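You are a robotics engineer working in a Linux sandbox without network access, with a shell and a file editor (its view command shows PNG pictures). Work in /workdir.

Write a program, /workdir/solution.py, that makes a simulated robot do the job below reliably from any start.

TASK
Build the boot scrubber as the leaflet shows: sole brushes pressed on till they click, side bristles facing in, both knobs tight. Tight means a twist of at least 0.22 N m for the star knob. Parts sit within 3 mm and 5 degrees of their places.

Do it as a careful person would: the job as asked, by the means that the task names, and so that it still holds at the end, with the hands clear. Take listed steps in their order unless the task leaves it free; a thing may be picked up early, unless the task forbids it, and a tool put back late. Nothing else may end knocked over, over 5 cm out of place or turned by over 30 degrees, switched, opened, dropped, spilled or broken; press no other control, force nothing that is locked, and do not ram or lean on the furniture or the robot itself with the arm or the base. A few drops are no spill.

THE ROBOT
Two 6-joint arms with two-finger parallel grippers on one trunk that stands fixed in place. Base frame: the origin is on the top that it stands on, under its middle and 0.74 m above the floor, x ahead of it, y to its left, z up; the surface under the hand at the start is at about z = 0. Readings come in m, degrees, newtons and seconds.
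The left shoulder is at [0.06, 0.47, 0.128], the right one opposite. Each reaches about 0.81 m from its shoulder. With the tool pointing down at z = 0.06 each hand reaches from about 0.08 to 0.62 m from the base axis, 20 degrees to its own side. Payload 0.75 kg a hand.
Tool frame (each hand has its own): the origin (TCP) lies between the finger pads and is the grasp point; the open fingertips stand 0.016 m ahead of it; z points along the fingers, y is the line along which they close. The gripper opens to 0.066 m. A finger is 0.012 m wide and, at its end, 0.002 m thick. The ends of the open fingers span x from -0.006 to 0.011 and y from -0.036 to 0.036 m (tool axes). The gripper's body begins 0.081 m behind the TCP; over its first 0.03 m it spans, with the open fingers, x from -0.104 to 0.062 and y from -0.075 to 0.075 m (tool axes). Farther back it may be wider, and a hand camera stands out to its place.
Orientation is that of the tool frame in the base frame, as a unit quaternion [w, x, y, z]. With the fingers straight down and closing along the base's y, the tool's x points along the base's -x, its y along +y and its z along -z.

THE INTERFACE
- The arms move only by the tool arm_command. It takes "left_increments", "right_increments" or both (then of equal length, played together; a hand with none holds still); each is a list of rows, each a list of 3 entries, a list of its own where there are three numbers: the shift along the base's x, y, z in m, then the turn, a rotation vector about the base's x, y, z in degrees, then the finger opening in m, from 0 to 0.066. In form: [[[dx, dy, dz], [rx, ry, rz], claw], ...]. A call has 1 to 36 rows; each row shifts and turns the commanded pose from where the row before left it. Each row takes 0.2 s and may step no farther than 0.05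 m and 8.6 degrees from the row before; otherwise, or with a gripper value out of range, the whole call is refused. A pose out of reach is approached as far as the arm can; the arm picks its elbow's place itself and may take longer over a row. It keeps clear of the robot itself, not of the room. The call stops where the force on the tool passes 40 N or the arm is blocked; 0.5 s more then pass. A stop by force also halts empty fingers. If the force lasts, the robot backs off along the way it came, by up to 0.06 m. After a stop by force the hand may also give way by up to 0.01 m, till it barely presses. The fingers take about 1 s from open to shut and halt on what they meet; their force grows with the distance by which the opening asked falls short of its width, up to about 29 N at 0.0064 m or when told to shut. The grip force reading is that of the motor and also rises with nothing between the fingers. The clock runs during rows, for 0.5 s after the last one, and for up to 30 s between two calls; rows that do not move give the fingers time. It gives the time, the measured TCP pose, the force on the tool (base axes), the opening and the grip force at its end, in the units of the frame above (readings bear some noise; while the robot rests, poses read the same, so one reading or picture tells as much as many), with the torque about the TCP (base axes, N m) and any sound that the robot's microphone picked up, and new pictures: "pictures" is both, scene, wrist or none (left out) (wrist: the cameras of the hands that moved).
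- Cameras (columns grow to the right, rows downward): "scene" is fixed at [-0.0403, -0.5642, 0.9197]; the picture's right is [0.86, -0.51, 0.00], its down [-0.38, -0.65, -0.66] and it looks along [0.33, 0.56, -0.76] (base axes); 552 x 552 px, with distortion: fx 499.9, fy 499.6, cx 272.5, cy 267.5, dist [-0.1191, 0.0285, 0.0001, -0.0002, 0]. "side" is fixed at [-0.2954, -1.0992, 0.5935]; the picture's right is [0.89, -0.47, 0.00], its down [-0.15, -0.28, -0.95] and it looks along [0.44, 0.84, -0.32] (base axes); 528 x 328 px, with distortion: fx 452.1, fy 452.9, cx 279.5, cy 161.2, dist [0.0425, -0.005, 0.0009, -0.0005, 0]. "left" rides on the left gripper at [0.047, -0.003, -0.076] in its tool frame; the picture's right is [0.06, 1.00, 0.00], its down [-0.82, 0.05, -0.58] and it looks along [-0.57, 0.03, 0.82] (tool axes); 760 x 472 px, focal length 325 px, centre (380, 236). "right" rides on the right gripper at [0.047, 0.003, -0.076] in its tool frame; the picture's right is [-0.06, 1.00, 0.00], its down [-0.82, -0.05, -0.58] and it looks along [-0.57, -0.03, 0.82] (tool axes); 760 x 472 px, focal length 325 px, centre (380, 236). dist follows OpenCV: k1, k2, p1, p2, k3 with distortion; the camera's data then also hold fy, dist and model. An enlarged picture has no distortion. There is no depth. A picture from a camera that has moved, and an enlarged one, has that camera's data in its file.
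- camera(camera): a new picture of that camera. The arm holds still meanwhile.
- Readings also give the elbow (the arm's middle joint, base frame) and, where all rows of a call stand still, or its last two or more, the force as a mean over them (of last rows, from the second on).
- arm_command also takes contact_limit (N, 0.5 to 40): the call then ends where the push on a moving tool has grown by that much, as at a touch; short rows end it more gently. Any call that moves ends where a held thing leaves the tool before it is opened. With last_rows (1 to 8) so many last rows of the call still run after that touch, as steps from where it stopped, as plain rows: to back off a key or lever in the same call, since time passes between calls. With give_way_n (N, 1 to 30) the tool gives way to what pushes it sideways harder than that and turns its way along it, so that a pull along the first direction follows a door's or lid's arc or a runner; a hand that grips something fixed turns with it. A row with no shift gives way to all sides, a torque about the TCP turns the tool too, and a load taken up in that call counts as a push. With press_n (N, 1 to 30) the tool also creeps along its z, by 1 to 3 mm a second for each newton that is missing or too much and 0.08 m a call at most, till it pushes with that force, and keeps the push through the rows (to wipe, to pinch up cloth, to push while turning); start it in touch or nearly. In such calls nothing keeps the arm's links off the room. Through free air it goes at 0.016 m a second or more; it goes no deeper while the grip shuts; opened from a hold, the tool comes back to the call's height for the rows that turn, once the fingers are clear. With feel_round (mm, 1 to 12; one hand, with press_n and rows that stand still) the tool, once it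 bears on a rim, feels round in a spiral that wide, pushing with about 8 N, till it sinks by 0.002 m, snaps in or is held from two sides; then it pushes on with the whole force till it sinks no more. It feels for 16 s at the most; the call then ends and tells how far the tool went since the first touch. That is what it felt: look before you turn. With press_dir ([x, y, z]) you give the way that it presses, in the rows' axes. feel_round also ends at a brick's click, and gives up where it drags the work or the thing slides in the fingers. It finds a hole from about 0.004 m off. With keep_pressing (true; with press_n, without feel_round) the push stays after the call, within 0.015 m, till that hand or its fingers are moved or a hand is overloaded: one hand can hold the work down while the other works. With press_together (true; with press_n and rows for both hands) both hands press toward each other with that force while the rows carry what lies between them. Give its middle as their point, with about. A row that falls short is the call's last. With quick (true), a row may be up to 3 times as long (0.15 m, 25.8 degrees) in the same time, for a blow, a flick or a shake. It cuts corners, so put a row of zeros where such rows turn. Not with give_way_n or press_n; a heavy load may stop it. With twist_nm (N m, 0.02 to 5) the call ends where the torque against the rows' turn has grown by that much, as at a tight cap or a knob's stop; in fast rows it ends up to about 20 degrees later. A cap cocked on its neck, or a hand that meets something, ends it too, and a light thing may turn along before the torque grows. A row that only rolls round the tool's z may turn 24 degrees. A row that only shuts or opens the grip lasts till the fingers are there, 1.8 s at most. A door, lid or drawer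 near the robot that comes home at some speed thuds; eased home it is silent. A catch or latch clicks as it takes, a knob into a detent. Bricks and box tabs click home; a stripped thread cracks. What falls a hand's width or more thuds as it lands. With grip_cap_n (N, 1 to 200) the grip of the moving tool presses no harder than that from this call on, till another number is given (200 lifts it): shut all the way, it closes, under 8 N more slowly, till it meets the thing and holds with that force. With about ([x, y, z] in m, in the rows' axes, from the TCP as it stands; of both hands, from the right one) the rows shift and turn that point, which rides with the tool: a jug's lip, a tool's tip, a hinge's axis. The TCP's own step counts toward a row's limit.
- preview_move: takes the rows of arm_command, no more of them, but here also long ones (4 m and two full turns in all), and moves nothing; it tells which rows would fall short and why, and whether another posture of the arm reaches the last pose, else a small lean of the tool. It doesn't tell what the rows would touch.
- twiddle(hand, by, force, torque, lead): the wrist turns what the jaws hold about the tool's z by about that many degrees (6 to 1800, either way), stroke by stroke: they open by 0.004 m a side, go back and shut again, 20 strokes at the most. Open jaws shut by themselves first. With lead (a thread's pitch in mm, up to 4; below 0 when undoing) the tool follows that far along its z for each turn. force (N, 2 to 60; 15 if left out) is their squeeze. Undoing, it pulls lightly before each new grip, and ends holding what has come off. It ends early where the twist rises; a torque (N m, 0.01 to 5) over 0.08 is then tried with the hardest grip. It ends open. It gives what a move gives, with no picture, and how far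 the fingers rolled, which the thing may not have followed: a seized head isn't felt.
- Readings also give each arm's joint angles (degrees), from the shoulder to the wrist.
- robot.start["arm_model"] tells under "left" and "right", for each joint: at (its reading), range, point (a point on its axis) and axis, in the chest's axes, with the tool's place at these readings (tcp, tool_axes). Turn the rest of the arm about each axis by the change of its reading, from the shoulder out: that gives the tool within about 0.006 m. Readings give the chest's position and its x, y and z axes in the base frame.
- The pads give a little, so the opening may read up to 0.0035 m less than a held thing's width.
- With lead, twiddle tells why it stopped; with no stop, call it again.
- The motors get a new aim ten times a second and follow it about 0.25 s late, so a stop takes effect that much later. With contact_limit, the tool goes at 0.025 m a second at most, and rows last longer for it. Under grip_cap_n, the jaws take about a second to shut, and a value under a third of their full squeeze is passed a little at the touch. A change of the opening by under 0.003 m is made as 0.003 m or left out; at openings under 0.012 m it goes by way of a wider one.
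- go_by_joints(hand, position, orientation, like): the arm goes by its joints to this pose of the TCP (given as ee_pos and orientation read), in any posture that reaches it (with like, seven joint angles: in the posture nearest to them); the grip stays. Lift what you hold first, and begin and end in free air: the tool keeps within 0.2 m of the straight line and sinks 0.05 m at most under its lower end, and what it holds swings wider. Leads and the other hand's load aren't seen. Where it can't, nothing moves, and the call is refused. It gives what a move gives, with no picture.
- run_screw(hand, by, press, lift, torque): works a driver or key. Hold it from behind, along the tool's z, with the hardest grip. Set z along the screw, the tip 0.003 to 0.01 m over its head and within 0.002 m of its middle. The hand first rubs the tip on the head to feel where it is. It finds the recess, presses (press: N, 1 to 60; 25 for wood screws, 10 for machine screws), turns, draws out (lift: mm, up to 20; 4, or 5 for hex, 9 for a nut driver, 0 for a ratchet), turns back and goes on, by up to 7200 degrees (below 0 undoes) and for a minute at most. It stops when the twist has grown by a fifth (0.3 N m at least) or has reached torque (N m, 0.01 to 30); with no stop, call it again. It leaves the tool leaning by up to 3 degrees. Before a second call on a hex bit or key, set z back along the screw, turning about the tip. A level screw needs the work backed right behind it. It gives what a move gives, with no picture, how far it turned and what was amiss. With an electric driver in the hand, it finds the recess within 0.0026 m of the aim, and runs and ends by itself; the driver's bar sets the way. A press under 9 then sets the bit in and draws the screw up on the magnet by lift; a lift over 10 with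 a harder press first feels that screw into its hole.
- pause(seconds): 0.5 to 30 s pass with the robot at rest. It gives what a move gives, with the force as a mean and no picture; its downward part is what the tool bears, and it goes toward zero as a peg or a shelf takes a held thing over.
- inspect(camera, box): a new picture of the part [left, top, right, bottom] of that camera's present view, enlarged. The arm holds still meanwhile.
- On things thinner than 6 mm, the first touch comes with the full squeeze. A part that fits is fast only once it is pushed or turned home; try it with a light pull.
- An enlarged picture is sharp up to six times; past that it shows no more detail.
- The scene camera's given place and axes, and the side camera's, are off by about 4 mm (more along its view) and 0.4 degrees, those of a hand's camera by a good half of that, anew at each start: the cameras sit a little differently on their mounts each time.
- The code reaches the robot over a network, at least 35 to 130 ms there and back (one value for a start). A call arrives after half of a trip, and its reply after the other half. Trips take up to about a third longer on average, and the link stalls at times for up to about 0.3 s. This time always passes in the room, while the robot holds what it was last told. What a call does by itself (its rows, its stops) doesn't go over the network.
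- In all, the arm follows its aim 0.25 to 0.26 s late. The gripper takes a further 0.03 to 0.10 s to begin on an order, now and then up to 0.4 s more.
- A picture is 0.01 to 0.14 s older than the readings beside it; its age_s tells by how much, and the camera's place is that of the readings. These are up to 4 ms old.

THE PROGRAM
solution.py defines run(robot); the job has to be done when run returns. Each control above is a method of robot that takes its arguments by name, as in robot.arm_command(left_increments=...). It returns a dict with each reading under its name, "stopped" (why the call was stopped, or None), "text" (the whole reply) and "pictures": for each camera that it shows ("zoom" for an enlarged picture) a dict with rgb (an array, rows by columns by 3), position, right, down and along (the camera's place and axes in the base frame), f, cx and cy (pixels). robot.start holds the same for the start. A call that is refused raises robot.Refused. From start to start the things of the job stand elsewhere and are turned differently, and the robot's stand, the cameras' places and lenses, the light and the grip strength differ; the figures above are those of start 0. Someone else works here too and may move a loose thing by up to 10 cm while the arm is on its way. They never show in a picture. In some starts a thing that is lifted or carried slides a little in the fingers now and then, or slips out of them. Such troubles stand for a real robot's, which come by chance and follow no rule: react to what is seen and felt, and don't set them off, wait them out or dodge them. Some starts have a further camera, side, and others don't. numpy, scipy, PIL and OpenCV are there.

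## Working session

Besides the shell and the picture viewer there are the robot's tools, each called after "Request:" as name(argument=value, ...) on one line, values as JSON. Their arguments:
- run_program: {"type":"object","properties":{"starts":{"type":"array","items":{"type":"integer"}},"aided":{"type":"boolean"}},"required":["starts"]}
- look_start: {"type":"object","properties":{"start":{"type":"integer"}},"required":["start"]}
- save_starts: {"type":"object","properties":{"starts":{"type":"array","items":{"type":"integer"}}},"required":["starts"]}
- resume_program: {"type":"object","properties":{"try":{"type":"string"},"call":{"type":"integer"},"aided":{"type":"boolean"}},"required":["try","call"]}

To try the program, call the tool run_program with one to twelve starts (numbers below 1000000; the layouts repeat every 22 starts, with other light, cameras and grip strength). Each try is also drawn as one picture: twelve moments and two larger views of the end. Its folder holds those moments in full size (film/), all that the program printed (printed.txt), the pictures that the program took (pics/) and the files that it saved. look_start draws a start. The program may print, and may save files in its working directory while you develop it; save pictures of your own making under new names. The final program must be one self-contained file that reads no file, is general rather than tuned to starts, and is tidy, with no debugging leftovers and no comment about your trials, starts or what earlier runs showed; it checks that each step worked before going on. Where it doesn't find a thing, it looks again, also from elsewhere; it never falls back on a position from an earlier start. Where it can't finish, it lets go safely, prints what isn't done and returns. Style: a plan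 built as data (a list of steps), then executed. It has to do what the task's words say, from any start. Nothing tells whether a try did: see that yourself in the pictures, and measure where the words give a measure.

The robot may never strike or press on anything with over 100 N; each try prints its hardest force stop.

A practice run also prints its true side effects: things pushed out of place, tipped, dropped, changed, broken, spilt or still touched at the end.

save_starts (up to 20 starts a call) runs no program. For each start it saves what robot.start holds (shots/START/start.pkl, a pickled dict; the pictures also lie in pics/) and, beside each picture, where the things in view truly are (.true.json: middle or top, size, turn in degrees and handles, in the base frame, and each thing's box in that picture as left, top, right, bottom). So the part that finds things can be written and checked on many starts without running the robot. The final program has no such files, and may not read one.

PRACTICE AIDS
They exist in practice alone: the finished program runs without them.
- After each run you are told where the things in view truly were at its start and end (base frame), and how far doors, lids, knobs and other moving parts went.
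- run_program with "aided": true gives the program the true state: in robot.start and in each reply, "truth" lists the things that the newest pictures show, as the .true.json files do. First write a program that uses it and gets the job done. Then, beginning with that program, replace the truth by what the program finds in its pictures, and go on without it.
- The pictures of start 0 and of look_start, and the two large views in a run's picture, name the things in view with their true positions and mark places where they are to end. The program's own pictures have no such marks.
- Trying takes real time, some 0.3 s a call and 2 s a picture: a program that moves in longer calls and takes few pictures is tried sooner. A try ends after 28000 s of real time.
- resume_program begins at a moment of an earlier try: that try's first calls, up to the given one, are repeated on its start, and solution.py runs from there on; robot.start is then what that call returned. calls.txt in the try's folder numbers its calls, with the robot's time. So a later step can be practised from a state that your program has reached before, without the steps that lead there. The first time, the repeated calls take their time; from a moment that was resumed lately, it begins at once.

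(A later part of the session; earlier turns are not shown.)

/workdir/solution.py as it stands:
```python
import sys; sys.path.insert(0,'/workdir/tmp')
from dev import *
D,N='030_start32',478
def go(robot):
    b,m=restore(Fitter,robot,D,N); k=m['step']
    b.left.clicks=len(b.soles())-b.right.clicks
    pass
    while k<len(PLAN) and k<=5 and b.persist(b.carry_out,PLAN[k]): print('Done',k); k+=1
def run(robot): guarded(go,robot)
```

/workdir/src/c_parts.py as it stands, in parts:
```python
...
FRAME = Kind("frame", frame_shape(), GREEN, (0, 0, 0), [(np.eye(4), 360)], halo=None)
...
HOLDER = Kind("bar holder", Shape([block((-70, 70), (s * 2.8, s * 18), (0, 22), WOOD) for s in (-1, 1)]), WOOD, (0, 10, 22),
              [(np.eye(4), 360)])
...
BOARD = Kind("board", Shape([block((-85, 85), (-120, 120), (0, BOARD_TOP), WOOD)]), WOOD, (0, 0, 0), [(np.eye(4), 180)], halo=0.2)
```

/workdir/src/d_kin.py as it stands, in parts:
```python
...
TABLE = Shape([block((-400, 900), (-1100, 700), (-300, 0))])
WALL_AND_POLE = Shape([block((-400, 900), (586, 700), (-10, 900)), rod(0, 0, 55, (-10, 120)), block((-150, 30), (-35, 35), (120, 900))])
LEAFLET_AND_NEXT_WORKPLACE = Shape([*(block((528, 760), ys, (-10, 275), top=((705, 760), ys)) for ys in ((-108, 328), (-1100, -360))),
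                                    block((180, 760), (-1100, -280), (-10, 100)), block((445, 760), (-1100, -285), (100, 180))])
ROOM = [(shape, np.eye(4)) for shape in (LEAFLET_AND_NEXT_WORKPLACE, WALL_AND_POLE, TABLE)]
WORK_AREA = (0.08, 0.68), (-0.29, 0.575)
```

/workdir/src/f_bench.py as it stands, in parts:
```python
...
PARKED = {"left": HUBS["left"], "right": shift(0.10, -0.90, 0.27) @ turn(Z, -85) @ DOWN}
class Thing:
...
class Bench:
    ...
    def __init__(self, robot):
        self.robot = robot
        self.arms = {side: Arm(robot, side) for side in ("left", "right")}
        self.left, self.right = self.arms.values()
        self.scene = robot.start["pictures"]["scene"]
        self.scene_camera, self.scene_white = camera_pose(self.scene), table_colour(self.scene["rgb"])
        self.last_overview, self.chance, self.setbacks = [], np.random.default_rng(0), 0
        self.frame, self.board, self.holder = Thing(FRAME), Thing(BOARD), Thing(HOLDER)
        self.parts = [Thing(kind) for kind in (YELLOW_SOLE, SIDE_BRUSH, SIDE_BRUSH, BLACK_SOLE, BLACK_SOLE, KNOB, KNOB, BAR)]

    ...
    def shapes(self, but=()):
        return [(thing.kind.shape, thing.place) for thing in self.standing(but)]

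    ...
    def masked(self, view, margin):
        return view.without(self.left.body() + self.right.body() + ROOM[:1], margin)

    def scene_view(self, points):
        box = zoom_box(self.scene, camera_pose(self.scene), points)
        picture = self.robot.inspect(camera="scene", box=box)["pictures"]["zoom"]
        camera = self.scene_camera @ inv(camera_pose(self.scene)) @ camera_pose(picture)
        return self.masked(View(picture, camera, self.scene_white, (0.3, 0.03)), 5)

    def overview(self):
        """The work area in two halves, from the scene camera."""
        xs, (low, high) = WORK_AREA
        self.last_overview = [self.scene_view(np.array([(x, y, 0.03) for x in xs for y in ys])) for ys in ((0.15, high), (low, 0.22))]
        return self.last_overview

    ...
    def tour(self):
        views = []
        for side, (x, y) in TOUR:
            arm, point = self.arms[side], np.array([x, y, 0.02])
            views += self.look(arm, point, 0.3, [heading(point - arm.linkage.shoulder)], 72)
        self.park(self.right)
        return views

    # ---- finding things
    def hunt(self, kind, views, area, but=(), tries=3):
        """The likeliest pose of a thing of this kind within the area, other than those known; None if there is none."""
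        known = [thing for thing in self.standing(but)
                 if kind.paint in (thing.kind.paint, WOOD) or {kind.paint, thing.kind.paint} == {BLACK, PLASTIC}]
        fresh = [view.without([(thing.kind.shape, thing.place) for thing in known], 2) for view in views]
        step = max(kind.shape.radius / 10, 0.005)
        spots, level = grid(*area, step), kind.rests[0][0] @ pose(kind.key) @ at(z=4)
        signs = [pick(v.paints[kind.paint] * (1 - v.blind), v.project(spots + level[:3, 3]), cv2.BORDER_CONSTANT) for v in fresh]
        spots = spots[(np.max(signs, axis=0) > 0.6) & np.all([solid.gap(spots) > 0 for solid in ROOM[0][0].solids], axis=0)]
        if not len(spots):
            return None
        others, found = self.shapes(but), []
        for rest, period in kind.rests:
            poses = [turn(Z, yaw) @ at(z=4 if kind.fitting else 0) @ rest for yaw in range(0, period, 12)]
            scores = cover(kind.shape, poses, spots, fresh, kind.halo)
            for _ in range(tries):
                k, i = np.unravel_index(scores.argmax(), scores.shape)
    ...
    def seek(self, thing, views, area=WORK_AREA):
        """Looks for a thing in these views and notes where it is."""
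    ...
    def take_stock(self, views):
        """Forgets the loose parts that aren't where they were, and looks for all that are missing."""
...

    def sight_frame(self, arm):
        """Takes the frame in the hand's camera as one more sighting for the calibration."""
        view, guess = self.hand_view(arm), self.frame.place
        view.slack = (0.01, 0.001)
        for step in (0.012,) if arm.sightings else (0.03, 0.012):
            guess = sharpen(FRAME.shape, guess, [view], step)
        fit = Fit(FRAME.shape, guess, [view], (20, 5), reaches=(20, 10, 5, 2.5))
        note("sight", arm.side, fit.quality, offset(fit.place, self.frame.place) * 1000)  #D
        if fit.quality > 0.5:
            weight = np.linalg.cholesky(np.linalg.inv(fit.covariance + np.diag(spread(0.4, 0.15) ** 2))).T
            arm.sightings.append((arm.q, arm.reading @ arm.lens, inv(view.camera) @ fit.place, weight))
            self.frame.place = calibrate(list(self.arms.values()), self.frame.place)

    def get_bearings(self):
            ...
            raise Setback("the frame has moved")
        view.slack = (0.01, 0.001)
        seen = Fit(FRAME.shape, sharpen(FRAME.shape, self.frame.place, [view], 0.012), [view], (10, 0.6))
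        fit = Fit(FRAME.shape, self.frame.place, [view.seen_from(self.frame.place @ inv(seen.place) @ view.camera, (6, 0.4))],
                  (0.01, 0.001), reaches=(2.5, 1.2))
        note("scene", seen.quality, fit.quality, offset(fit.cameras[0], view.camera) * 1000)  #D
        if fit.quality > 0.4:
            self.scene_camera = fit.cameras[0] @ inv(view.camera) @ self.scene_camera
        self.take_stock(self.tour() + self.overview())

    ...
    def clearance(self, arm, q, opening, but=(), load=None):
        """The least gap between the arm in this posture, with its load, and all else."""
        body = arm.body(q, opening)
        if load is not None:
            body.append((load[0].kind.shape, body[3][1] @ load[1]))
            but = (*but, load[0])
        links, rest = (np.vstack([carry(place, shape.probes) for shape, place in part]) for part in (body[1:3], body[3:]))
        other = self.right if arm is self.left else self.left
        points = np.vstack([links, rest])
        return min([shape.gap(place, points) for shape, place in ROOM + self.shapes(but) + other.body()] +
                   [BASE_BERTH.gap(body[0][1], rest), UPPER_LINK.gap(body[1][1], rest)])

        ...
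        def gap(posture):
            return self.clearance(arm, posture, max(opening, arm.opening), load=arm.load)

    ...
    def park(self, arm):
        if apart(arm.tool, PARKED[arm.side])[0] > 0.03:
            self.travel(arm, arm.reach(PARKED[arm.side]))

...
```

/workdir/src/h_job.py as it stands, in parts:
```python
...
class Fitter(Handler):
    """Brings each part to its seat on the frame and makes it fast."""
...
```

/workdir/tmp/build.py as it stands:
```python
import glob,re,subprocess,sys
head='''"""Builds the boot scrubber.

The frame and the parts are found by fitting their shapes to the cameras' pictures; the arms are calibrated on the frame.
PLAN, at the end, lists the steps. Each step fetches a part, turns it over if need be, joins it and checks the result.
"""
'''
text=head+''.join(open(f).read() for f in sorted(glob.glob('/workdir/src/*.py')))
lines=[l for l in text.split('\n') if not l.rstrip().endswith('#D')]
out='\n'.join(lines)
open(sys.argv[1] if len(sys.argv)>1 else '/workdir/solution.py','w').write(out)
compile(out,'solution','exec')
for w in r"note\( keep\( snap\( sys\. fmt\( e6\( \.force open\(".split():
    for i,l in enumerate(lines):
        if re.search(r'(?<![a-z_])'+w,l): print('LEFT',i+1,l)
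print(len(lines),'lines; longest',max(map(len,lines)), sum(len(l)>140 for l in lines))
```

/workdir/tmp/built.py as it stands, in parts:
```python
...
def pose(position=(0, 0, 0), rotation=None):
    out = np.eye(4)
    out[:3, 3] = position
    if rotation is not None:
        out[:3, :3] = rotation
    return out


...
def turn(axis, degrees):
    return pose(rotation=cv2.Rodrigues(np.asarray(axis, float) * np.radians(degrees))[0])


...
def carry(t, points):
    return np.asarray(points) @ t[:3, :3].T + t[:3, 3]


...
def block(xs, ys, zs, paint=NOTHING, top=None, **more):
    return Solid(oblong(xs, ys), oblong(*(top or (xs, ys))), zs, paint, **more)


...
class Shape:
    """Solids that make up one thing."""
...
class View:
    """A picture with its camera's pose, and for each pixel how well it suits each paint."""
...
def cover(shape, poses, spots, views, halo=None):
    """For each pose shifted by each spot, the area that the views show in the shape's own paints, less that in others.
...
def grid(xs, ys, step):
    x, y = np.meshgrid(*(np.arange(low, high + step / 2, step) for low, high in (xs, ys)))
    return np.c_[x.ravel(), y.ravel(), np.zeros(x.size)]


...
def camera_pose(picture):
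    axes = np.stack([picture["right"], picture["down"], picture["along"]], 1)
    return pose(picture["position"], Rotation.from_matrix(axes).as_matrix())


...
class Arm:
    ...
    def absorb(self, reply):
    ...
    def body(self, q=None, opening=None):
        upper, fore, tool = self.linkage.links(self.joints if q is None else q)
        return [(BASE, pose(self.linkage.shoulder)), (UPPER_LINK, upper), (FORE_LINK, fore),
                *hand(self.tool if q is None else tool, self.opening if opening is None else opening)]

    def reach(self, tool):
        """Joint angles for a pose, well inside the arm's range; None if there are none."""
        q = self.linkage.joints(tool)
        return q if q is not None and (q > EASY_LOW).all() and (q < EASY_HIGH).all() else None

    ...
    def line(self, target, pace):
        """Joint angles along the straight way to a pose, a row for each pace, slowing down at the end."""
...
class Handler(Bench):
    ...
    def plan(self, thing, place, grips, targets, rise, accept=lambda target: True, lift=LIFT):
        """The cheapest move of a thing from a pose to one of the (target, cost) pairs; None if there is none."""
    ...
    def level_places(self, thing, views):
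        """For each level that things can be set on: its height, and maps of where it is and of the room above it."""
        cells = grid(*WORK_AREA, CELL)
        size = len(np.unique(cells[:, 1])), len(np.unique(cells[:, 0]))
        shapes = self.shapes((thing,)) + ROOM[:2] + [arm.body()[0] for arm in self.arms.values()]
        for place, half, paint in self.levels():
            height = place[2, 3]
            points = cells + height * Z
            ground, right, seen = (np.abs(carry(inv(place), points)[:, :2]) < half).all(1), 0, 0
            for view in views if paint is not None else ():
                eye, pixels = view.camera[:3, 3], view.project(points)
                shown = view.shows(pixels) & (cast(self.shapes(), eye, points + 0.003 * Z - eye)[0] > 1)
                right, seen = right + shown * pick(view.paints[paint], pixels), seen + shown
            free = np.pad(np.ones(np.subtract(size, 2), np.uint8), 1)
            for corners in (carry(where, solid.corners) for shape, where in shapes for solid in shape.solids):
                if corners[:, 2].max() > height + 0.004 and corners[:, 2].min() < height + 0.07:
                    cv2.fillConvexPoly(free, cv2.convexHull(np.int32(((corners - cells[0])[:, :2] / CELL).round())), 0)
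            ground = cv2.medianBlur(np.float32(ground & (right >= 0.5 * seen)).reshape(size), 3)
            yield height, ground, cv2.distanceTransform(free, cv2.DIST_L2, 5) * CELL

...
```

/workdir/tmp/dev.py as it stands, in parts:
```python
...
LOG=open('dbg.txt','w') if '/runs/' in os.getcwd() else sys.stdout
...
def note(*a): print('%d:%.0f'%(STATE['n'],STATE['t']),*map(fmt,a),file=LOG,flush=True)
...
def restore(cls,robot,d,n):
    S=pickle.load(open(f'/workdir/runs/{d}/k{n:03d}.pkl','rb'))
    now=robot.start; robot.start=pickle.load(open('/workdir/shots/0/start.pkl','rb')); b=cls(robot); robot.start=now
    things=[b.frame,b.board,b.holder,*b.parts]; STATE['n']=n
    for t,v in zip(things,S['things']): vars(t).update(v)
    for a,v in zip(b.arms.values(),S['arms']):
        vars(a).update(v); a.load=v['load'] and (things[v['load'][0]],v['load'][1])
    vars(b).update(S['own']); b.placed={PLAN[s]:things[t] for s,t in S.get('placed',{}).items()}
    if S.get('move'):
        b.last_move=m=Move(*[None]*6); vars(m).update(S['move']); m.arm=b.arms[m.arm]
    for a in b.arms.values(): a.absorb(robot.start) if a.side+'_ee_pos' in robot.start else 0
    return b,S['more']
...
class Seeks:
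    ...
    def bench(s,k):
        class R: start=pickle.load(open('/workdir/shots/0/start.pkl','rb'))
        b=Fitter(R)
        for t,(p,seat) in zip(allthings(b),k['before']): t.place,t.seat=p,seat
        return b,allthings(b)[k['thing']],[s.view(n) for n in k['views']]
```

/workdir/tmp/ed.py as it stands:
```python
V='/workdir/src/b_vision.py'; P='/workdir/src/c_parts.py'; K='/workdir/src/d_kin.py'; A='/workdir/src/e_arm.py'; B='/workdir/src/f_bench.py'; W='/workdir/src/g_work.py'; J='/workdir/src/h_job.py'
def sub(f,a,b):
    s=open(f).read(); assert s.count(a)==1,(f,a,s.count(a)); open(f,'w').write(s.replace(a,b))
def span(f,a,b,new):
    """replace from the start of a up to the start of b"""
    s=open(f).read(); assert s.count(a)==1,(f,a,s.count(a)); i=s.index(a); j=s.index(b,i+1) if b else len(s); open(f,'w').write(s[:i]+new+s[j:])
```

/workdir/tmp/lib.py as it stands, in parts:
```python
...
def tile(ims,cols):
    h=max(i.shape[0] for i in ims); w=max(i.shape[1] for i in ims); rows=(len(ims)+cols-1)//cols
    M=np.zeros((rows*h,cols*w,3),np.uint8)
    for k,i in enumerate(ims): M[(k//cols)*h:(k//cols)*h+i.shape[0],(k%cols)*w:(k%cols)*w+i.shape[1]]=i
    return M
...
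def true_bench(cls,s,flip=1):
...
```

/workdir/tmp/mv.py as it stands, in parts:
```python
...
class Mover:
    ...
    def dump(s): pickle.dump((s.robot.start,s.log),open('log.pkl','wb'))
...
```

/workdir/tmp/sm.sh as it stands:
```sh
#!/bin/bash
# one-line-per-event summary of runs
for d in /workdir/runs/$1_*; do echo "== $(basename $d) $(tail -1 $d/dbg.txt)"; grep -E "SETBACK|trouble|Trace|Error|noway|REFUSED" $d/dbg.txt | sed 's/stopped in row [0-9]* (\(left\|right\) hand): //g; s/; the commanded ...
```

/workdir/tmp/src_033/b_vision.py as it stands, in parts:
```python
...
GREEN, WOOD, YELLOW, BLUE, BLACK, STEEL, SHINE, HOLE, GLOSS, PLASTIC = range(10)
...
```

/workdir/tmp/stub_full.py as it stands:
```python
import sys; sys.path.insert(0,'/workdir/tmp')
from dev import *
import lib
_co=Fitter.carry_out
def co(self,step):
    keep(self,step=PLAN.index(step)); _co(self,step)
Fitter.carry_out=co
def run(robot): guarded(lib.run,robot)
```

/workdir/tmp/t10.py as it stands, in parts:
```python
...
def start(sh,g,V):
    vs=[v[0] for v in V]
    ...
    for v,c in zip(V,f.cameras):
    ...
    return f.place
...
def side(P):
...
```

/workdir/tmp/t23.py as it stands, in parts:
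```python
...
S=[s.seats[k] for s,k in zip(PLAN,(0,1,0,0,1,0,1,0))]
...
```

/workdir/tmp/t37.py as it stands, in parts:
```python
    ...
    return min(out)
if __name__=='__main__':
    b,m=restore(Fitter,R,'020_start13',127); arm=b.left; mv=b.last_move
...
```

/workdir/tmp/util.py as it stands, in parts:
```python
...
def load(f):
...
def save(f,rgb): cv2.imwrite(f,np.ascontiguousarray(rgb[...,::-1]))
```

View /workdir/tmp/x.png

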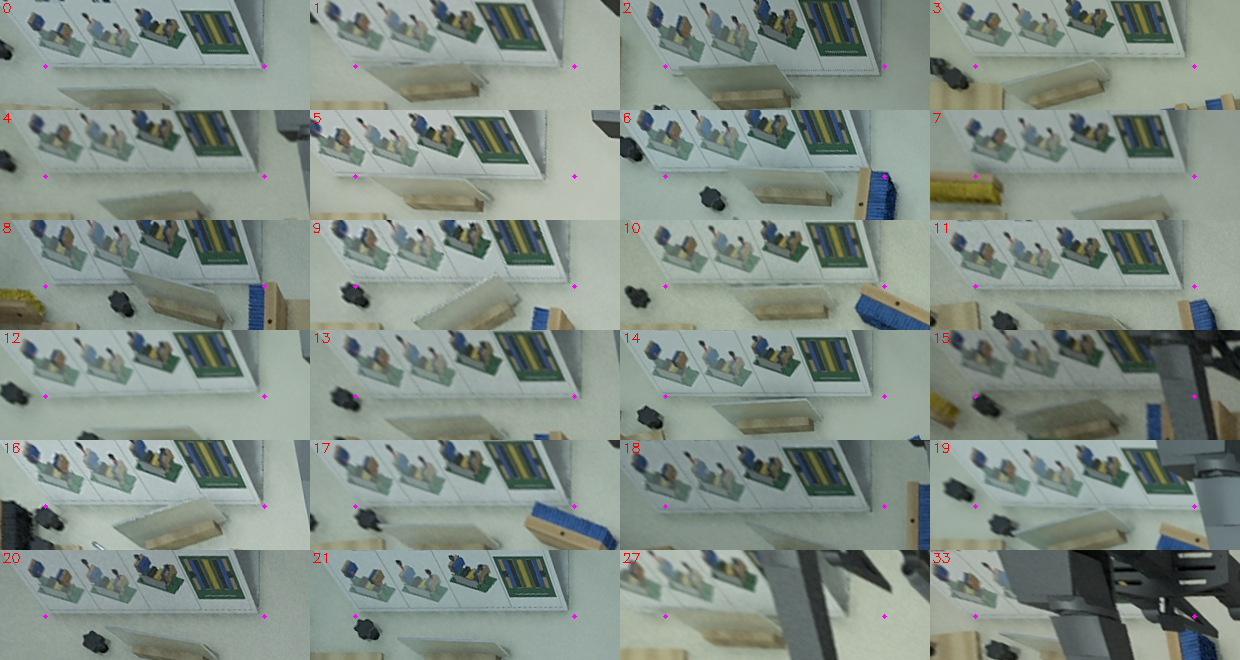

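```bash
cd /workdir; cat > tmp/t53.py <<'E'
import sys; sys.path.insert(0,'/workdir/tmp')
from dev import *
def rect(p,x0,ang,n=1.):
    M=np.array([[p['f'],0,p['cx']],[0,p['f'],p['cy']],[0,0,1.]]); cam=camera_pose(p)
    us,ys=np.meshgrid(np.arange(340,-20,-n)*MM,np.arange(360,-140,-n)*MM,indexing='ij'); a=np.radians(ang)
    P=carry(inv(cam),np.c_[x0+us.ravel()*np.cos(a),ys.ravel(),us.ravel()*np.sin(a)])
    u=cv2.projectPoints(P,np.zeros(3),np.zeros(3),M,np.array(p.get('dist',[0]*5),float))[0][:,0].reshape(*us.shape,2).astype(np.float32)
    return cv2.remap(p['rgb'],u,None,cv2.INTER_CUBIC)
L=lambda s:pickle.load(open(f'/workdir/shots/{s}/start.pkl','rb'))['pictures']
A=L(0); B=L(22); ps=[A['scene'],A['side'],B['scene'],B['side'],A['left']]
res=[]
for x0 in np.arange(.516,.545,.003):
    for ang in range(52,72):
        g=[cv2.GaussianBlur(rect(p,x0,ang,3).mean(2),(0,0),1) for p in ps]; g=[(x-cv2.blur(x,(15,15)))[15:105,20:150].ravel() for x in g]
        res.append((np.corrcoef(g).sum(),x0,ang))
print(sorted(res)[-3:]); _,x0,ang=max(res)
ims=[rect(p,x0,ang) for p in (ps[0],ps[1])]
for im in ims:
    for k in range(0,500,20): cv2.line(im,(k,0),(k,8 if k%100!=60 else 16),(255,0,0)); cv2.line(im,(0,k),(8 if k%100!=40 else 16,k),(255,0,0))
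save('/workdir/tmp/x.png',tile(ims,2))
E
python tmp/t53.py
```

```text
[(np.float64(11.775257266275867), np.float64(0.522), 61), (np.float64(12.00666178986133), np.float64(0.516), 59), (np.float64(12.091519925861142), np.float64(0.519), 60)]
```

View /workdir/tmp/x.png

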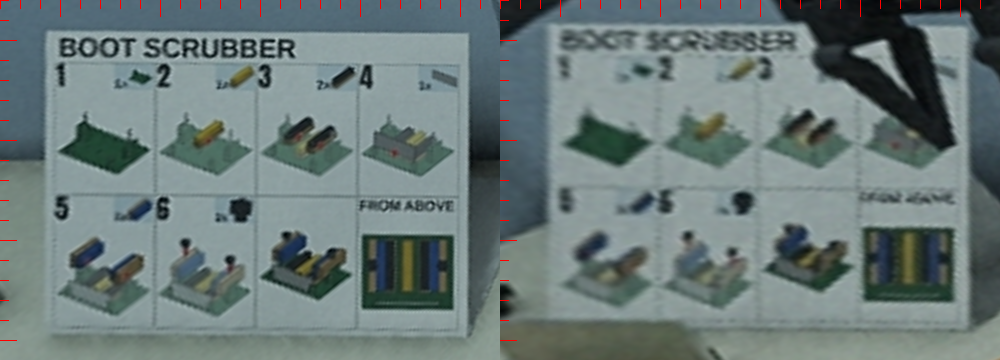

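```bash
cd /workdir; cat > tmp/e1.py <<'E'
import sys; sys.path.insert(0,'/workdir/tmp')
from ed import *
span(K,"LEAFLET_AND_NEXT_WORKPLACE = ","WORK_AREA = ",'''NEXT_WORKPLACE = Shape([block((505, 760), (-1100, -360), (-10, 275), top=((665, 760), (-1100, -360))),
                        block((180, 760), (-1100, -280), (-10, 100)), block((445, 760), (-1100, -285), (100, 180))])
LEAFLET = Shape([block((-2, 305), (-213, 213), (-80, 1))])
LEAFLET_PRINT = Shape([block(up, across, (0, 0.3), paint) for up, across, paint in (
    ((25, 43), (-197, -106), GREEN), ((175, 197), (125, 180), GREEN), ((43, 96), (-156, -147), YELLOW),
    ((43, 96), (-133, -121), BLUE), ((43, 96), (-182, -170), BLUE))])
LEAFLET_AREA = (0.47, 0.59), (0.02, 0.20)
''')
sub(B,'''        self.frame, self.board, self.holder = Thing(FRAME), Thing(BOARD), Thing(HOLDER)
''','''        self.room = [(shape, np.eye(4)) for shape in (TABLE, WALL_AND_POLE, NEXT_WORKPLACE)]
        self.frame, self.board, self.holder = Thing(FRAME), Thing(BOARD), Thing(HOLDER)
''')
sub(B,"self.right.body() + ROOM[:1], margin)","self.right.body() + self.room[2:], margin)")
sub(B,"spots = spots[(np.max(signs, axis=0) > 0.6) & np.all([solid.gap(spots) > 0 for solid in ROOM[0][0].solids], axis=0)]","spots = spots[np.max(signs, axis=0) > 0.6]")
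sub(B,"for shape, place in ROOM + self.shapes(but)","for shape, place in self.room + self.shapes(but)")
sub(W,"+ ROOM[:2] +","+ self.room[1:] +")
sub(B,'''    def sight_frame(self, arm):''','''    def find_leaflet(self):
        """Finds the leaflet by its coloured print, to keep clear of it and not to take its pictures for things."""
        del self.room[3:]
        spots, slope = grid(*LEAFLET_AREA, 0.002), turn(Y, -60)
        view = self.scene_view(np.vstack([carry(slope, LEAFLET.corners) + spot for spot in spots[[0, -1]]]))
        scores = cover(LEAFLET_PRINT, [slope], spots, [view])[0]
        self.room.append((LEAFLET, pose(spots[scores.argmax()]) @ slope))
        note("leaflet", self.room[-1][1], scores.max() * 1e6)  #D

    def sight_frame(self, arm):''')
sub(B,'''        self.park(self.right)
        if not self.seek(''','''        self.park(self.right)
        self.find_leaflet()
        if not self.seek(''')
E
python tmp/e1.py; cat > tmp/t54.py <<'E'
import sys; sys.path.insert(0,'/workdir/tmp')
from dev import *
import dev,io
def leaflet(s):
    b=true_bench(Bench,s); p=b.robot.start['pictures']['scene']
    K_=np.array([[p['f'],0,p['cx']],[0,p['f'],p['cy']],[0,0,1.]]); im=cv2.undistort(p['rgb'],K_,np.array(p.get('dist',[0]*5),float))
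    v=View({**p,'rgb':cv2.resize(im,None,fx=2,fy=2,interpolation=cv2.INTER_CUBIC),'f':2*p['f'],'cx':2*p['cx'],'cy':2*p['cy']},b.scene_camera,b.scene_white,(1,1))
    for a in b.arms.values(): a.absorb(b.robot.start)
    b.scene_view=lambda pts: b.masked(v,5); dev.LOG=io.StringIO(); b.find_leaflet(); return b.room[-1][1],dev.LOG.getvalue()
if __name__=='__main__':
    R={s:leaflet(s) for s in range(40)}
    for s in range(22): print(s,R[s][1][12:-1].replace('|y90.0 t60.0',''),'  ',R[s+22][1][12:-1].replace('|y90.0 t60.0','') if s+22 in R else '')
    pickle.dump({s:R[s][0] for s in range(22)},open('/workdir/tmp/leaflets.pkl','wb'))
E
python tmp/t54.py
```

```text
0 <526.0 106.0 0.0> 2.87e+03    <522.0 110.0 0.0> 2.24e+03
1 <530.0 126.0 0.0> 1.99e+03    <534.0 132.0 0.0> 2.75e+03
2 <512.0 110.0 0.0> 3.24e+03    <520.0 104.0 0.0> 2.42e+03
3 <548.0 120.0 0.0> 2.85e+03    <536.0 110.0 0.0> 2.57e+03
4 <538.0 116.0 0.0> 1.98e+03    <526.0 104.0 0.0> 2.62e+03
5 <524.0 162.0 0.0> 2.25e+03    <532.0 172.0 0.0> 795
6 <540.0 132.0 0.0> 3.17e+03    <542.0 128.0 0.0> 2.76e+03
7 <538.0 116.0 0.0> 2.12e+03    <558.0 98.0 0.0> 2.54e+03
8 <534.0 106.0 0.0> 3.15e+03    <524.0 122.0 0.0> 2.35e+03
9 <538.0 114.0 0.0> 2.65e+03    <544.0 118.0 0.0> 2.4e+03
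10 <536.0 110.0 0.0> 2.96e+03    <534.0 114.0 0.0> 2.28e+03
11 <524.0 126.0 0.0> 2.69e+03    <520.0 120.0 0.0> 769
12 <536.0 114.0 0.0> 1.89e+03    <536.0 108.0 0.0> 2.33e+03
13 <526.0 88.0 0.0> 2.06e+03    <518.0 98.0 0.0> 2.06e+03
14 <530.0 126.0 0.0> 2.91e+03    <534.0 120.0 0.0> 3.24e+03
15 <538.0 114.0 0.0> 1.26e+03    <544.0 114.0 0.0> 1.94e+03
16 <532.0 106.0 0.0> 2.73e+03    <538.0 112.0 0.0> 2.43e+03
17 <532.0 110.0 0.0> 2.38e+03    <530.0 102.0 0.0> 2.2e+03
18 <518.0 128.0 0.0> 2.54e+03    
19 <524.0 72.0 0.0> 1.83e+03    
20 <536.0 114.0 0.0> 2.89e+03    
21 <540.0 114.0 0.0> 2.99e+03    
```

```bash
cd /workdir; cat > tmp/e1.py <<'E'
import sys; sys.path.insert(0,'/workdir/tmp')
from ed import *
sub(B,'''        self.take_stock(self.tour() + self.overview())''','''        self.find_leaflet()
        self.take_stock(self.tour() + self.overview())''')
sub('/workdir/tmp/lib.py',"    for a in b.arms.values():\n        a.q=a.reach(PARKED","    b.room.append((LEAFLET,pickle.load(open('/workdir/tmp/leaflets.pkl','rb'))[s%22]))\n    for a in b.arms.values():\n        a.q=a.reach(PARKED")
sub('/workdir/tmp/dev.py',"    if S.get('move'):","    if len(b.room)==3: b.room.append((LEAFLET,pickle.load(open('/workdir/tmp/leaflets.pkl','rb'))[int(d.split('start')[1])%22]))\n    if S.get('move'):")
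sub('/workdir/tmp/dev.py',"    b=Fitter(R)\n","    b=Fitter(R)\n")
E
python tmp/e1.py; (python tmp/t23.py 0 1 2 3 4 5 6 7 8 9 10 > tmp/o1.txt &  python tmp/t23.py 11 12 13 14 15 16 17 18 19 20 21 > tmp/o2.txt; wait); cat tmp/o1.txt tmp/o2.txt
```

```text
0 ye:l(48,49,-0)L bl:L bl:L mu:L si:r(37,-13,0)L[4s] si:R st:L+l st:L+l
1 ye:L bl:l(37,33,8)L[4s] bl:l(26,36,8)L[4s] mu:L si:r(40,-13,0)L[4s] si:R st:l(41,39,8)L+l st:L+l
2 ye:L bl:l(51,46,-0)L[4s] bl:l(26,36,8)L[5s] mu:L si:r(20,-10,0)L si:R st:L+l st:L+l
3 ye:L bl:l(33,34,8)L[4s] bl:l(32,37,8)L[5s] mu:L si:r(23,-10,0)L si:R st:l(58,46,-0)l(28,39,8)L[11s]+l st:L+l
4 ye:L bl:l(36,35,8)L[4s] bl:l(32,38,8)L[4s] mu:L si:r(22,-8,0)L si:R st:L+l st:L+l
5 ye:L bl:L bl:l(28,36,8)L[5s] mu:L si:L si:R st:L+l st:L+l
6 ye:L bl:L bl:l(29,38,8)L[4s] mu:L si:r(45,-12,0)R si:R st:l(38,37,8)L+l st:L+l
7 ye:l(45,15,0)L[3s] bl:l(46,50,0)L bl:l(29,50,0)L[3s] mu:L si:R si:R st:L+l st:L+l
8 ye:l(52,47,0)L bl:l(36,34,8)L[5s] bl:l(33,38,8)L[4s] mu:L si:r(29,-10,0)L[4s] si:R st:l(36,39,8)L+l st:L+l
9 ye:L bl:L bl:l(32,35,8)L[4s] mu:L si:R si:R st:l(29,42,8)L+l st:L+l
10 ye:L bl:L bl:l(33,38,8)L[5s] mu:L si:r(40,-14,0)L[5s] si:R st:l(40,36,8)l(38,34,8)L[4s]+l st:L+l
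11 ye:l(37,37,8)L bl:l(32,39,8)L[5s] bl:l(29,39,8)L[5s] mu:L si:r(41,-14,0)L[12s] si:R st:L+l st:L+l
12 ye:l(54,45,0)L bl:l(46,50,-0)L[4s] bl:l(31,37,8)L[5s] mu:L si:R si:R st:L+l st:L+l
13 ye:L bl:l(25,34,8)L[3s] bl:l(27,35,8)L[4s] mu:L si:R si:R st:L+l st:L+l
14 ye:L bl:l(28,34,8)L[6s] bl:l(31,39,8)L[5s] mu:L si:L si:R st:L+l st:L+l
15 ye:l(53,49,0)L bl:l(46,49,0)L[5s] bl:L mu:L si:r(30,-8,0)L si:R st:l(24,33,8)L+l st:L+l
16 ye:l(29,37,8)L bl:l(26,33,8)L[4s] bl:l(32,40,8)L[4s] mu:L si:L si:L st:L+l st:L+l
17 ye:l(60,46,0)l(44,50,0)L[5s] bl:l(56,50,0)L[7s] bl:L mu:L si:r(42,-14,0)L[3s] si:R st:l(40,43,8)l(34,37,8)L[5s]+l st:L+l
18 ye:L bl:l(26,35,8)L[5s] bl:l(34,34,8)L[5s] mu:L si:L si:r(38,-18,0)R[3s] st:L+l st:L+l
19 ye:l(50,50,0)L bl:L bl:l(29,37,8)L[4s] mu:L si:r(38,-13,0)R[4s] si:R st:L+l st:L+l
20 ye:L bl:L bl:l(27,38,8)L[4s] mu:L si:L si:R st:l(33,41,6)l(35,39,8)L[3s]+l st:L+l
21 ye:l(48,50,0)L bl:L bl:l(32,38,8)l(34,38,8)L[6s] mu:L si:R si:R st:L+l st:L+l
```

```bash
cd /workdir; cat > tmp/t55.py <<'E'
import sys,io; sys.path.insert(0,'/workdir/tmp')
from dev import *
import dev; dev.LOG=io.StringIO()
for s in (8,7,16,6,18):
    b=true_bench(Handler,s); t=b.parts[-1]; p0=t.place; o=''
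    for d in ((0,0),(8,-8),(15,-15),(30,-30),(0,-60),(0,-100),(40,0)):
        t.place=at(*d)@p0; b.holder.place=t.place@at(z=-8)
        m=b.plan(t,t.place,BAR.fitting,[(b.frame.place@PLAN[3].seats[0]@tw,0) for tw in BAR.twins],.06); o+=m.arm.side[0] if m else '-'
    print(s,o)
E
python tmp/t55.py; python tmp/build.py
```

```text
8 lrrrrrr
7 lllllll
16 lllllll
6 llllrrl
18 lrrrrrr
1801 lines; longest 142 1
```

Request:
run_program(starts=[44,52])

```text
start 44: the program ran to its end; ended at 1383 s after 559 calls; force stops 0; side effects: none; picture: runs/037_start44/film.png
truly, at the start (base frame, m): scrubber frame middle [0.295, 0.108, 0.061], turned -92.0 degrees; mud bar middle [0.443, 0.147, 0.038], turned -89.0 degrees; blue side brush middle [0.326, -0.104, 0.032], turned -91.0 degrees; blue side brush middle [0.194, -0.197, 0.033], turned 106.0 degrees; black sole brush middle [0.284, 0.353, 0.031], turned -94.0 degrees; yellow sole brush middle [0.364, 0.505, 0.017], turned 84.0 degrees; black sole brush middle [0.288, 0.417, 0.031], turned -94.0 degrees; star knob middle [0.276, 0.293, 0.023], turned -114.0 degrees; star knob middle [0.548, 0.401, 0.015], turned 140.0 degrees; yellow glove cap middle [0.4, -0.385, 0.036], turned -90.0 degrees; blower unit middle [0.316, -0.6, 0.043], turned -90.0 degrees; blue filter cover middle [0.26, -0.348, 0.022], turned -90.0 degrees; orange boot nozzle middle [0.383, -0.311, 0.048], turned -90.0 degrees; short tube middle [0.475, -0.385, 0.052], turned -90.0 degrees; long tube middle [0.475, -0.311, 0.082], turned -90.0 degrees; cover board middle [0.36, -0.348, 0.012], turned -90.0 degrees
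truly, at the end (base frame, m): scrubber frame middle [0.294, 0.109, 0.061], turned -91.0 degrees; mud bar middle [0.206, 0.111, 0.038], turned -91.0 degrees; blue side brush middle [0.31, 0.025, 0.085], turned -91.0 degrees; blue side brush middle [0.313, 0.193, 0.085], turned 88.0 degrees; black sole brush middle [0.313, 0.159, 0.031], turned -91.0 degrees; yellow sole brush middle [0.312, 0.109, 0.031], turned -91.0 degrees; black sole brush middle [0.311, 0.059, 0.031], turned -91.0 degrees; star knob middle [0.31, 0.009, 0.124], turned -163.0 degrees; star knob middle [0.314, 0.209, 0.124], turned 67.0 degrees; sole brush board middle [0.324, 0.35, 0.004], turned -94.0 degrees; air filter middle [0.26, -0.892, 0.019], turned 0.0 degrees; handle board middle [0.26, -1.08, 0.074], turned 0.0 degrees; bar holder middle [0.442, 0.147, 0.011], turned -89.0 degrees; long green panel middle [0.26, -1.12, 0.029], turned 0.0 degrees; orange boot nozzle middle [0.383, -0.889, 0.048], turned -90.0 degrees; filter board middle [0.36, -0.852, 0.012], turned -90.0 degrees
Done: yellow sole brush on the middle pins
Done: first black sole brush on outer pins
Done: second black sole brush on outer pins
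Done: mud bar in its slots
Done: first side brush on its stud
Done: second side brush on its stud
Done: first star knob tight
Done: second star knob tight

start 52: the program ran to its end; ended at 1554 s after 693 calls; force stops 0; side effects: none; picture: runs/037_start52/film.png
truly, at the start (base frame, m): scrubber frame middle [0.302, 0.108, 0.061], turned -89.0 degrees; mud bar middle [0.477, 0.044, 0.038], turned -105.0 degrees; blue side brush middle [0.407, -0.126, 0.033], turned -91.0 degrees; blue side brush middle [0.309, -0.216, 0.032], turned 87.0 degrees; black sole brush middle [0.332, 0.299, 0.025], turned 104.0 degrees; yellow sole brush middle [0.471, 0.411, 0.021], turned 0.0 degrees; black sole brush middle [0.289, 0.487, 0.021], turned 118.0 degrees; star knob middle [0.412, 0.525, 0.015], turned 75.0 degrees; star knob middle [0.477, 0.17, 0.015], turned -102.0 degrees; yellow glove cap middle [0.4, -0.385, 0.036], turned -90.0 degrees; blower unit middle [0.316, -0.6, 0.043], turned -90.0 degrees; blue filter cover middle [0.26, -0.348, 0.022], turned -90.0 degrees; sole brush board middle [0.33, 0.355, 0.004], turned -90.0 degrees; orange boot nozzle middle [0.383, -0.311, 0.048], turned -90.0 degrees; short tube middle [0.475, -0.385, 0.052], turned -90.0 degrees; long tube middle [0.475, -0.311, 0.082], turned -90.0 degrees
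truly, at the end (base frame, m): scrubber frame middle [0.301, 0.109, 0.061], turned -88.0 degrees; mud bar middle [0.214, 0.106, 0.038], turned 92.0 degrees; blue side brush middle [0.316, 0.193, 0.085], turned 91.0 degrees; blue side brush middle [0.321, 0.025, 0.085], turned -89.0 degrees; black sole brush middle [0.321, 0.059, 0.031], turned -88.0 degrees; yellow sole brush middle [0.319, 0.109, 0.031], turned 92.0 degrees; black sole brush middle [0.318, 0.159, 0.031], turned -88.0 degrees; star knob middle [0.322, 0.009, 0.124], turned 6.0 degrees; star knob middle [0.316, 0.209, 0.124], turned -102.0 degrees; sole brush board middle [0.33, 0.355, 0.004], turned -90.0 degrees; air filter middle [0.26, -0.892, 0.019], turned 0.0 degrees; handle board middle [0.26, -1.08, 0.074], turned 0.0 degrees; long green panel middle [0.26, -1.12, 0.029], turned 0.0 degrees; orange boot nozzle middle [0.383, -0.889, 0.048], turned -90.0 degrees; filter board middle [0.36, -0.852, 0.012], turned -90.0 degrees; long green panel middle [0.26, -1.16, 0.029], turned 0.0 degrees
Done: yellow sole brush on the middle pins
Done: first black sole brush on outer pins
Done: second black sole brush on outer pins
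Done: mud bar in its slots
Done: first side brush on its stud
Done: second side brush on its stud
Done: first star knob tight
Done: second star knob tight
```

```bash
cd /workdir; cp solution.py tmp/solution_037.py; cp tmp/stub_full.py solution.py
```

```text
(no output)
```

Request:
run_program(starts=[46,49,51,57,58,59,63,64,65])

```text
start 46: the program ran to its end; ended at 2114 s after 824 calls; force stops 1, the hardest at 41 N; side effects: none; picture: runs/038_start46/film.png
truly, at the start (base frame, m): scrubber frame middle [0.318, 0.105, 0.061], turned -92.0 degrees; mud bar middle [0.469, 0.143, 0.038], turned -88.0 degrees; blue side brush middle [0.186, -0.106, 0.033], turned -83.0 degrees; blue side brush middle [0.197, -0.193, 0.033], turned -83.0 degrees; black sole brush middle [0.524, 0.44, 0.017], turned 87.0 degrees; yellow sole brush middle [0.25, 0.276, 0.031], turned -90.0 degrees; black sole brush middle [0.231, 0.363, 0.025], turned 122.0 degrees; star knob middle [0.299, 0.507, 0.015], turned -51.0 degrees; star knob middle [0.41, 0.301, 0.023], turned -153.0 degrees; yellow glove cap middle [0.4, -0.385, 0.036], turned -90.0 degrees; blower unit middle [0.316, -0.6, 0.043], turned -90.0 degrees; sole brush board middle [0.291, 0.34, 0.004], turned -90.0 degrees; blue filter cover middle [0.26, -0.348, 0.022], turned -90.0 degrees; orange boot nozzle middle [0.383, -0.311, 0.048], turned -90.0 degrees; short tube middle [0.475, -0.385, 0.052], turned -90.0 degrees; long tube middle [0.475, -0.311, 0.082], turned -90.0 degrees
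truly, at the end (base frame, m): scrubber frame middle [0.317, 0.106, 0.061], turned -91.0 degrees; mud bar middle [0.23, 0.107, 0.038], turned -91.0 degrees; blue side brush middle [0.333, 0.021, 0.085], turned -91.0 degrees; blue side brush middle [0.337, 0.189, 0.085], turned 88.0 degrees; black sole brush middle [0.334, 0.055, 0.031], turned -91.0 degrees; yellow sole brush middle [0.335, 0.105, 0.031], turned -91.0 degrees; black sole brush middle [0.337, 0.155, 0.031], turned 89.0 degrees; star knob middle [0.338, 0.205, 0.124], turned -106.0 degrees; star knob middle [0.333, 0.005, 0.124], turned -118.0 degrees; sole brush board middle [0.291, 0.34, 0.004], turned -90.0 degrees; air filter middle [0.26, -0.892, 0.019], turned 0.0 degrees; handle board middle [0.26, -1.08, 0.074], turned 0.0 degrees; bar holder middle [0.466, 0.143, 0.011], turned -88.0 degrees; long green panel middle [0.26, -1.12, 0.029], turned 0.0 degrees; orange boot nozzle middle [0.383, -0.889, 0.048], turned -90.0 degrees; filter board middle [0.36, -0.852, 0.012], turned -90.0 degrees
Done: yellow sole brush on the middle pins
Setback: the left arm was stopped: stopped in row 5 (left hand): the held thing left the tool; the commanded pose is now the measured one
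Done: first black sole brush on outer pins
Done: second black sole brush on outer pins
Done: mud bar in its slots
Setback: the side brush has moved
Done: first side brush on its stud
Done: second side brush on its stud
Done: first star knob tight
Setback: the star knob isn't in its place
Setback: there is no way to get hold of the star knob
Setback: there is no way to get hold of the star knob
Setback: the fingers didn't get round the star knob
Setback: there is no way to get hold of the star knob
Setback: there is no clear way
Done: second star knob tight

start 49: the simulator could not run this start; take another

start 51: the program ran to its end; ended at 1542 s after 624 calls; force stops 0; side effects: none; picture: runs/038_start51/film.png
truly, at the start (base frame, m): scrubber frame middle [0.216, 0.093, 0.061], turned 180.0 degrees; mud bar middle [0.433, 0.009, 0.038], turned -79.0 degrees; blue side brush middle [0.292, -0.1, 0.033], turned 58.0 degrees; blue side brush middle [0.232, -0.186, 0.033], turned -111.0 degrees; black sole brush middle [0.472, 0.492, 0.017], turned 105.0 degrees; yellow sole brush middle [0.492, 0.344, 0.017], turned 177.0 degrees; black sole brush middle [0.244, 0.386, 0.025], turned 73.0 degrees; star knob middle [0.36, 0.347, 0.023], turned -72.0 degrees; star knob middle [0.293, 0.285, 0.023], turned -149.0 degrees; sole brush board middle [0.334, 0.346, 0.004], turned -91.0 degrees; yellow glove cap middle [0.4, -0.385, 0.036], turned -90.0 degrees; blower unit middle [0.316, -0.6, 0.043], turned -90.0 degrees; blue filter cover middle [0.26, -0.348, 0.022], turned -90.0 degrees; orange boot nozzle middle [0.383, -0.311, 0.048], turned -90.0 degrees; short tube middle [0.475, -0.385, 0.052], turned -90.0 degrees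; cover board middle [0.36, -0.348, 0.012], turned -90.0 degrees
truly, at the end (base frame, m): scrubber frame middle [0.216, 0.093, 0.061], turned -180.0 degrees; mud bar middle [0.216, 0.181, 0.038], turned -180.0 degrees; blue side brush middle [0.132, 0.075, 0.085], turned 180.0 degrees; blue side brush middle [0.3, 0.075, 0.085], turned 1.0 degrees; black sole brush middle [0.166, 0.075, 0.031], turned -180.0 degrees; yellow sole brush middle [0.216, 0.076, 0.031], turned 0.0 degrees; black sole brush middle [0.266, 0.075, 0.031], turned -180.0 degrees; star knob middle [0.316, 0.075, 0.124], turned -135.0 degrees; star knob middle [0.116, 0.075, 0.124], turned 166.0 degrees; sole brush board middle [0.333, 0.347, 0.004], turned -91.0 degrees; air filter middle [0.26, -0.892, 0.019], turned 0.0 degrees; handle board middle [0.26, -1.08, 0.074], turned 0.0 degrees; long green panel middle [0.26, -1.12, 0.029], turned 0.0 degrees; orange boot nozzle middle [0.383, -0.889, 0.048], turned -90.0 degrees; filter board middle [0.36, -0.852, 0.012], turned -90.0 degrees; long green panel middle [0.26, -1.16, 0.029], turned 0.0 degrees
Setback: the left arm was stopped: stopped in row 22 (left hand): the held thing left the tool; the commanded pose is now the measured one
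Done: yellow sole brush on the middle pins
Done: first black sole brush on outer pins
Done: second black sole brush on outer pins
Done: mud bar in its slots
Done: first side brush on its stud
Done: second side brush on its stud
Done: first star knob tight
Done: second star knob tight

start 57: the simulator could not run this start; take another

start 58: the simulator could not run this start; take another

start 59: the simulator could not run this start; take another

start 63: the program ran to its end; ended at 1406 s after 551 calls; force stops 0; side effects: none; picture: runs/038_start63/film.png
truly, at the start (base frame, m): scrubber frame middle [0.26, 0.136, 0.061], turned -178.0 degrees; mud bar middle [0.448, 0.097, 0.038], turned -75.0 degrees; blue side brush middle [0.408, -0.143, 0.025], turned -19.0 degrees; blue side brush middle [0.204, -0.173, 0.033], turned -59.0 degrees; black sole brush middle [0.29, 0.355, 0.031], turned -90.0 degrees; yellow sole brush middle [0.518, 0.495, 0.017], turned 96.0 degrees; black sole brush middle [0.269, 0.446, 0.023], turned 91.0 degrees; star knob middle [0.468, 0.255, 0.015], turned 77.0 degrees; star knob middle [0.538, 0.343, 0.015], turned -55.0 degrees; sole brush board middle [0.33, 0.355, 0.004], turned -90.0 degrees; yellow glove cap middle [0.4, -0.385, 0.036], turned -90.0 degrees; blower unit middle [0.316, -0.6, 0.043], turned -90.0 degrees; blue filter cover middle [0.26, -0.348, 0.022], turned -90.0 degrees; orange boot nozzle middle [0.383, -0.311, 0.048], turned -90.0 degrees; short tube middle [0.475, -0.385, 0.052], turned -90.0 degrees; long tube middle [0.475, -0.311, 0.082], turned -90.0 degrees
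truly, at the end (base frame, m): scrubber frame middle [0.258, 0.138, 0.061], turned -180.0 degrees; mud bar middle [0.256, 0.227, 0.038], turned 0.0 degrees; blue side brush middle [0.173, 0.119, 0.085], turned -179.0 degrees; blue side brush middle [0.341, 0.121, 0.085], turned -2.0 degrees; black sole brush middle [0.308, 0.121, 0.031], turned -180.0 degrees; yellow sole brush middle [0.257, 0.121, 0.031], turned -180.0 degrees; black sole brush middle [0.208, 0.12, 0.031], turned -180.0 degrees; star knob middle [0.358, 0.121, 0.124], turned 48.0 degrees; star knob middle [0.158, 0.12, 0.124], turned -167.0 degrees; sole brush board middle [0.33, 0.355, 0.004], turned -90.0 degrees; air filter middle [0.26, -0.892, 0.019], turned 0.0 degrees; handle board middle [0.26, -1.08, 0.074], turned 0.0 degrees; long green panel middle [0.26, -1.12, 0.029], turned 0.0 degrees; orange boot nozzle middle [0.383, -0.889, 0.048], turned -90.0 degrees; filter board middle [0.36, -0.852, 0.012], turned -90.0 degrees; long green panel middle [0.26, -1.16, 0.029], turned 0.0 degrees
Done: yellow sole brush on the middle pins
Done: first black sole brush on outer pins
Done: second black sole brush on outer pins
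Done: mud bar in its slots
Done: first side brush on its stud
Done: second side brush on its stud
Done: first star knob tight
Done: second star knob tight

start 64: the program ran to its end; ended at 1534 s after 577 calls; force stops 1, the hardest at 41 N; side effects: none; picture: runs/038_start64/film.png
truly, at the start (base frame, m): scrubber frame middle [0.292, 0.118, 0.061], turned -90.0 degrees; mud bar middle [0.453, 0.068, 0.038], turned -100.0 degrees; blue side brush middle [0.295, -0.146, 0.033], turned 154.0 degrees; blue side brush middle [0.126, -0.196, 0.032], turned -74.0 degrees; black sole brush middle [0.263, 0.355, 0.031], turned -86.0 degrees; yellow sole brush middle [0.268, 0.291, 0.031], turned -86.0 degrees; black sole brush middle [0.278, 0.485, 0.021], turned 94.0 degrees; star knob middle [0.471, 0.465, 0.015], turned -83.0 degrees; star knob middle [0.465, 0.213, 0.015], turned -1.0 degrees; sole brush board middle [0.303, 0.358, 0.004], turned -86.0 degrees; yellow glove cap middle [0.4, -0.385, 0.036], turned -90.0 degrees; blower unit middle [0.316, -0.6, 0.043], turned -90.0 degrees; blue filter cover middle [0.26, -0.348, 0.022], turned -90.0 degrees; orange boot nozzle middle [0.383, -0.311, 0.048], turned -90.0 degrees; short tube middle [0.475, -0.385, 0.052], turned -90.0 degrees; long tube middle [0.475, -0.311, 0.082], turned -90.0 degrees
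truly, at the end (base frame, m): scrubber frame middle [0.291, 0.121, 0.061], turned -89.0 degrees; mud bar middle [0.202, 0.12, 0.038], turned -89.0 degrees; blue side brush middle [0.307, 0.205, 0.085], turned 91.0 degrees; blue side brush middle [0.31, 0.037, 0.085], turned -88.0 degrees; black sole brush middle [0.308, 0.171, 0.031], turned -89.0 degrees; yellow sole brush middle [0.309, 0.121, 0.031], turned -89.0 degrees; black sole brush middle [0.309, 0.071, 0.031], turned -89.0 degrees; star knob middle [0.31, 0.021, 0.124], turned 138.0 degrees; star knob middle [0.307, 0.221, 0.124], turned -50.0 degrees; sole brush board middle [0.303, 0.358, 0.004], turned -86.0 degrees; air filter middle [0.26, -0.892, 0.019], turned 0.0 degrees; handle board middle [0.26, -1.08, 0.074], turned 0.0 degrees; long green panel middle [0.26, -1.12, 0.029], turned 0.0 degrees; orange boot nozzle middle [0.383, -0.889, 0.048], turned -90.0 degrees; filter board middle [0.36, -0.852, 0.012], turned -90.0 degrees; long green panel middle [0.26, -1.16, 0.029], turned 0.0 degrees
Done: yellow sole brush on the middle pins
Done: first black sole brush on outer pins
Done: second black sole brush on outer pins
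Done: mud bar in its slots
Done: first side brush on its stud
Done: second side brush on its stud
Done: first star knob tight
Done: second star knob tight

start 65: the simulator could not run this start; take another
```

```bash
cd /workdir; tmp/sm.sh 038
```

```text
== 038_start46 824:2114 real 3.89e+03 cpu 397
127:301 SETBACK the left arm was stopped: the held thing left the tool
363:744 SETBACK the side brush has moved
597:1433 SETBACK the star knob isn't in its place
605:1452 SETBACK there is no way to get hold of the star knob
617:1488 SETBACK there is no way to get hold of the star knob
635:1553 SETBACK the fingers didn't get round the star knob
647:1583 SETBACK there is no way to get hold of the star knob
719:1791 noway right [87.6 53.5 47.0 -56.6 82.4 -84.0] [-84.7 16.0 60.4 -0.00 103.5 0.33]
== 038_start49 483:1014 KEPT 5 step
72:183 trouble the left arm was stopped: the held thing left the tool
72:183 SETBACK the part isn't held as it should be
180:364 SETBACK the yellow sole brush wouldn't go on
== 038_start51 624:1542 real 3.52e+03 cpu 334
70:193 SETBACK the left arm was stopped: the held thing left the tool
== 038_start57 440:1053 KEPT 7 step
== 038_start58 582:1052 in step [-0.01 -1.29 -0.01 -0.04 -0.35 0.08]
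74:191 trouble the left arm was stopped: the held thing left the tool
74:191 SETBACK the part isn't held as it should be
116:277 trouble the left arm was stopped: the held thing left the tool
116:277 SETBACK the part isn't held as it should be
248:519 trouble the left arm was stopped: the held thing left the tool
248:519 SETBACK the part isn't held as it should be
288:603 SETBACK the black sole brush wasn't found
361:667 SETBACK the left arm was stopped: the held thing left the tool
== 038_start59 435:1152 nip 142 0.429
== 038_start63 551:1406 real 3.48e+03 cpu 337
== 038_start64 577:1534 real 3.56e+03 cpu 332
== 038_start65 476:1144   cand mud bar in its holder 360 <661.3 422.2 -0.4|y145.3 t0.1> 0.0302 0.821 2.03 0.151 0 0 0
125:300 SETBACK the part isn't held as it should be
283:659 SETBACK the mud bar wasn't found
324:762 SETBACK the mud bar wasn't found
361:851 SETBACK the mud bar wasn't found
398:938 SETBACK the mud bar wasn't found
439:1038 SETBACK the mud bar wasn't found
```

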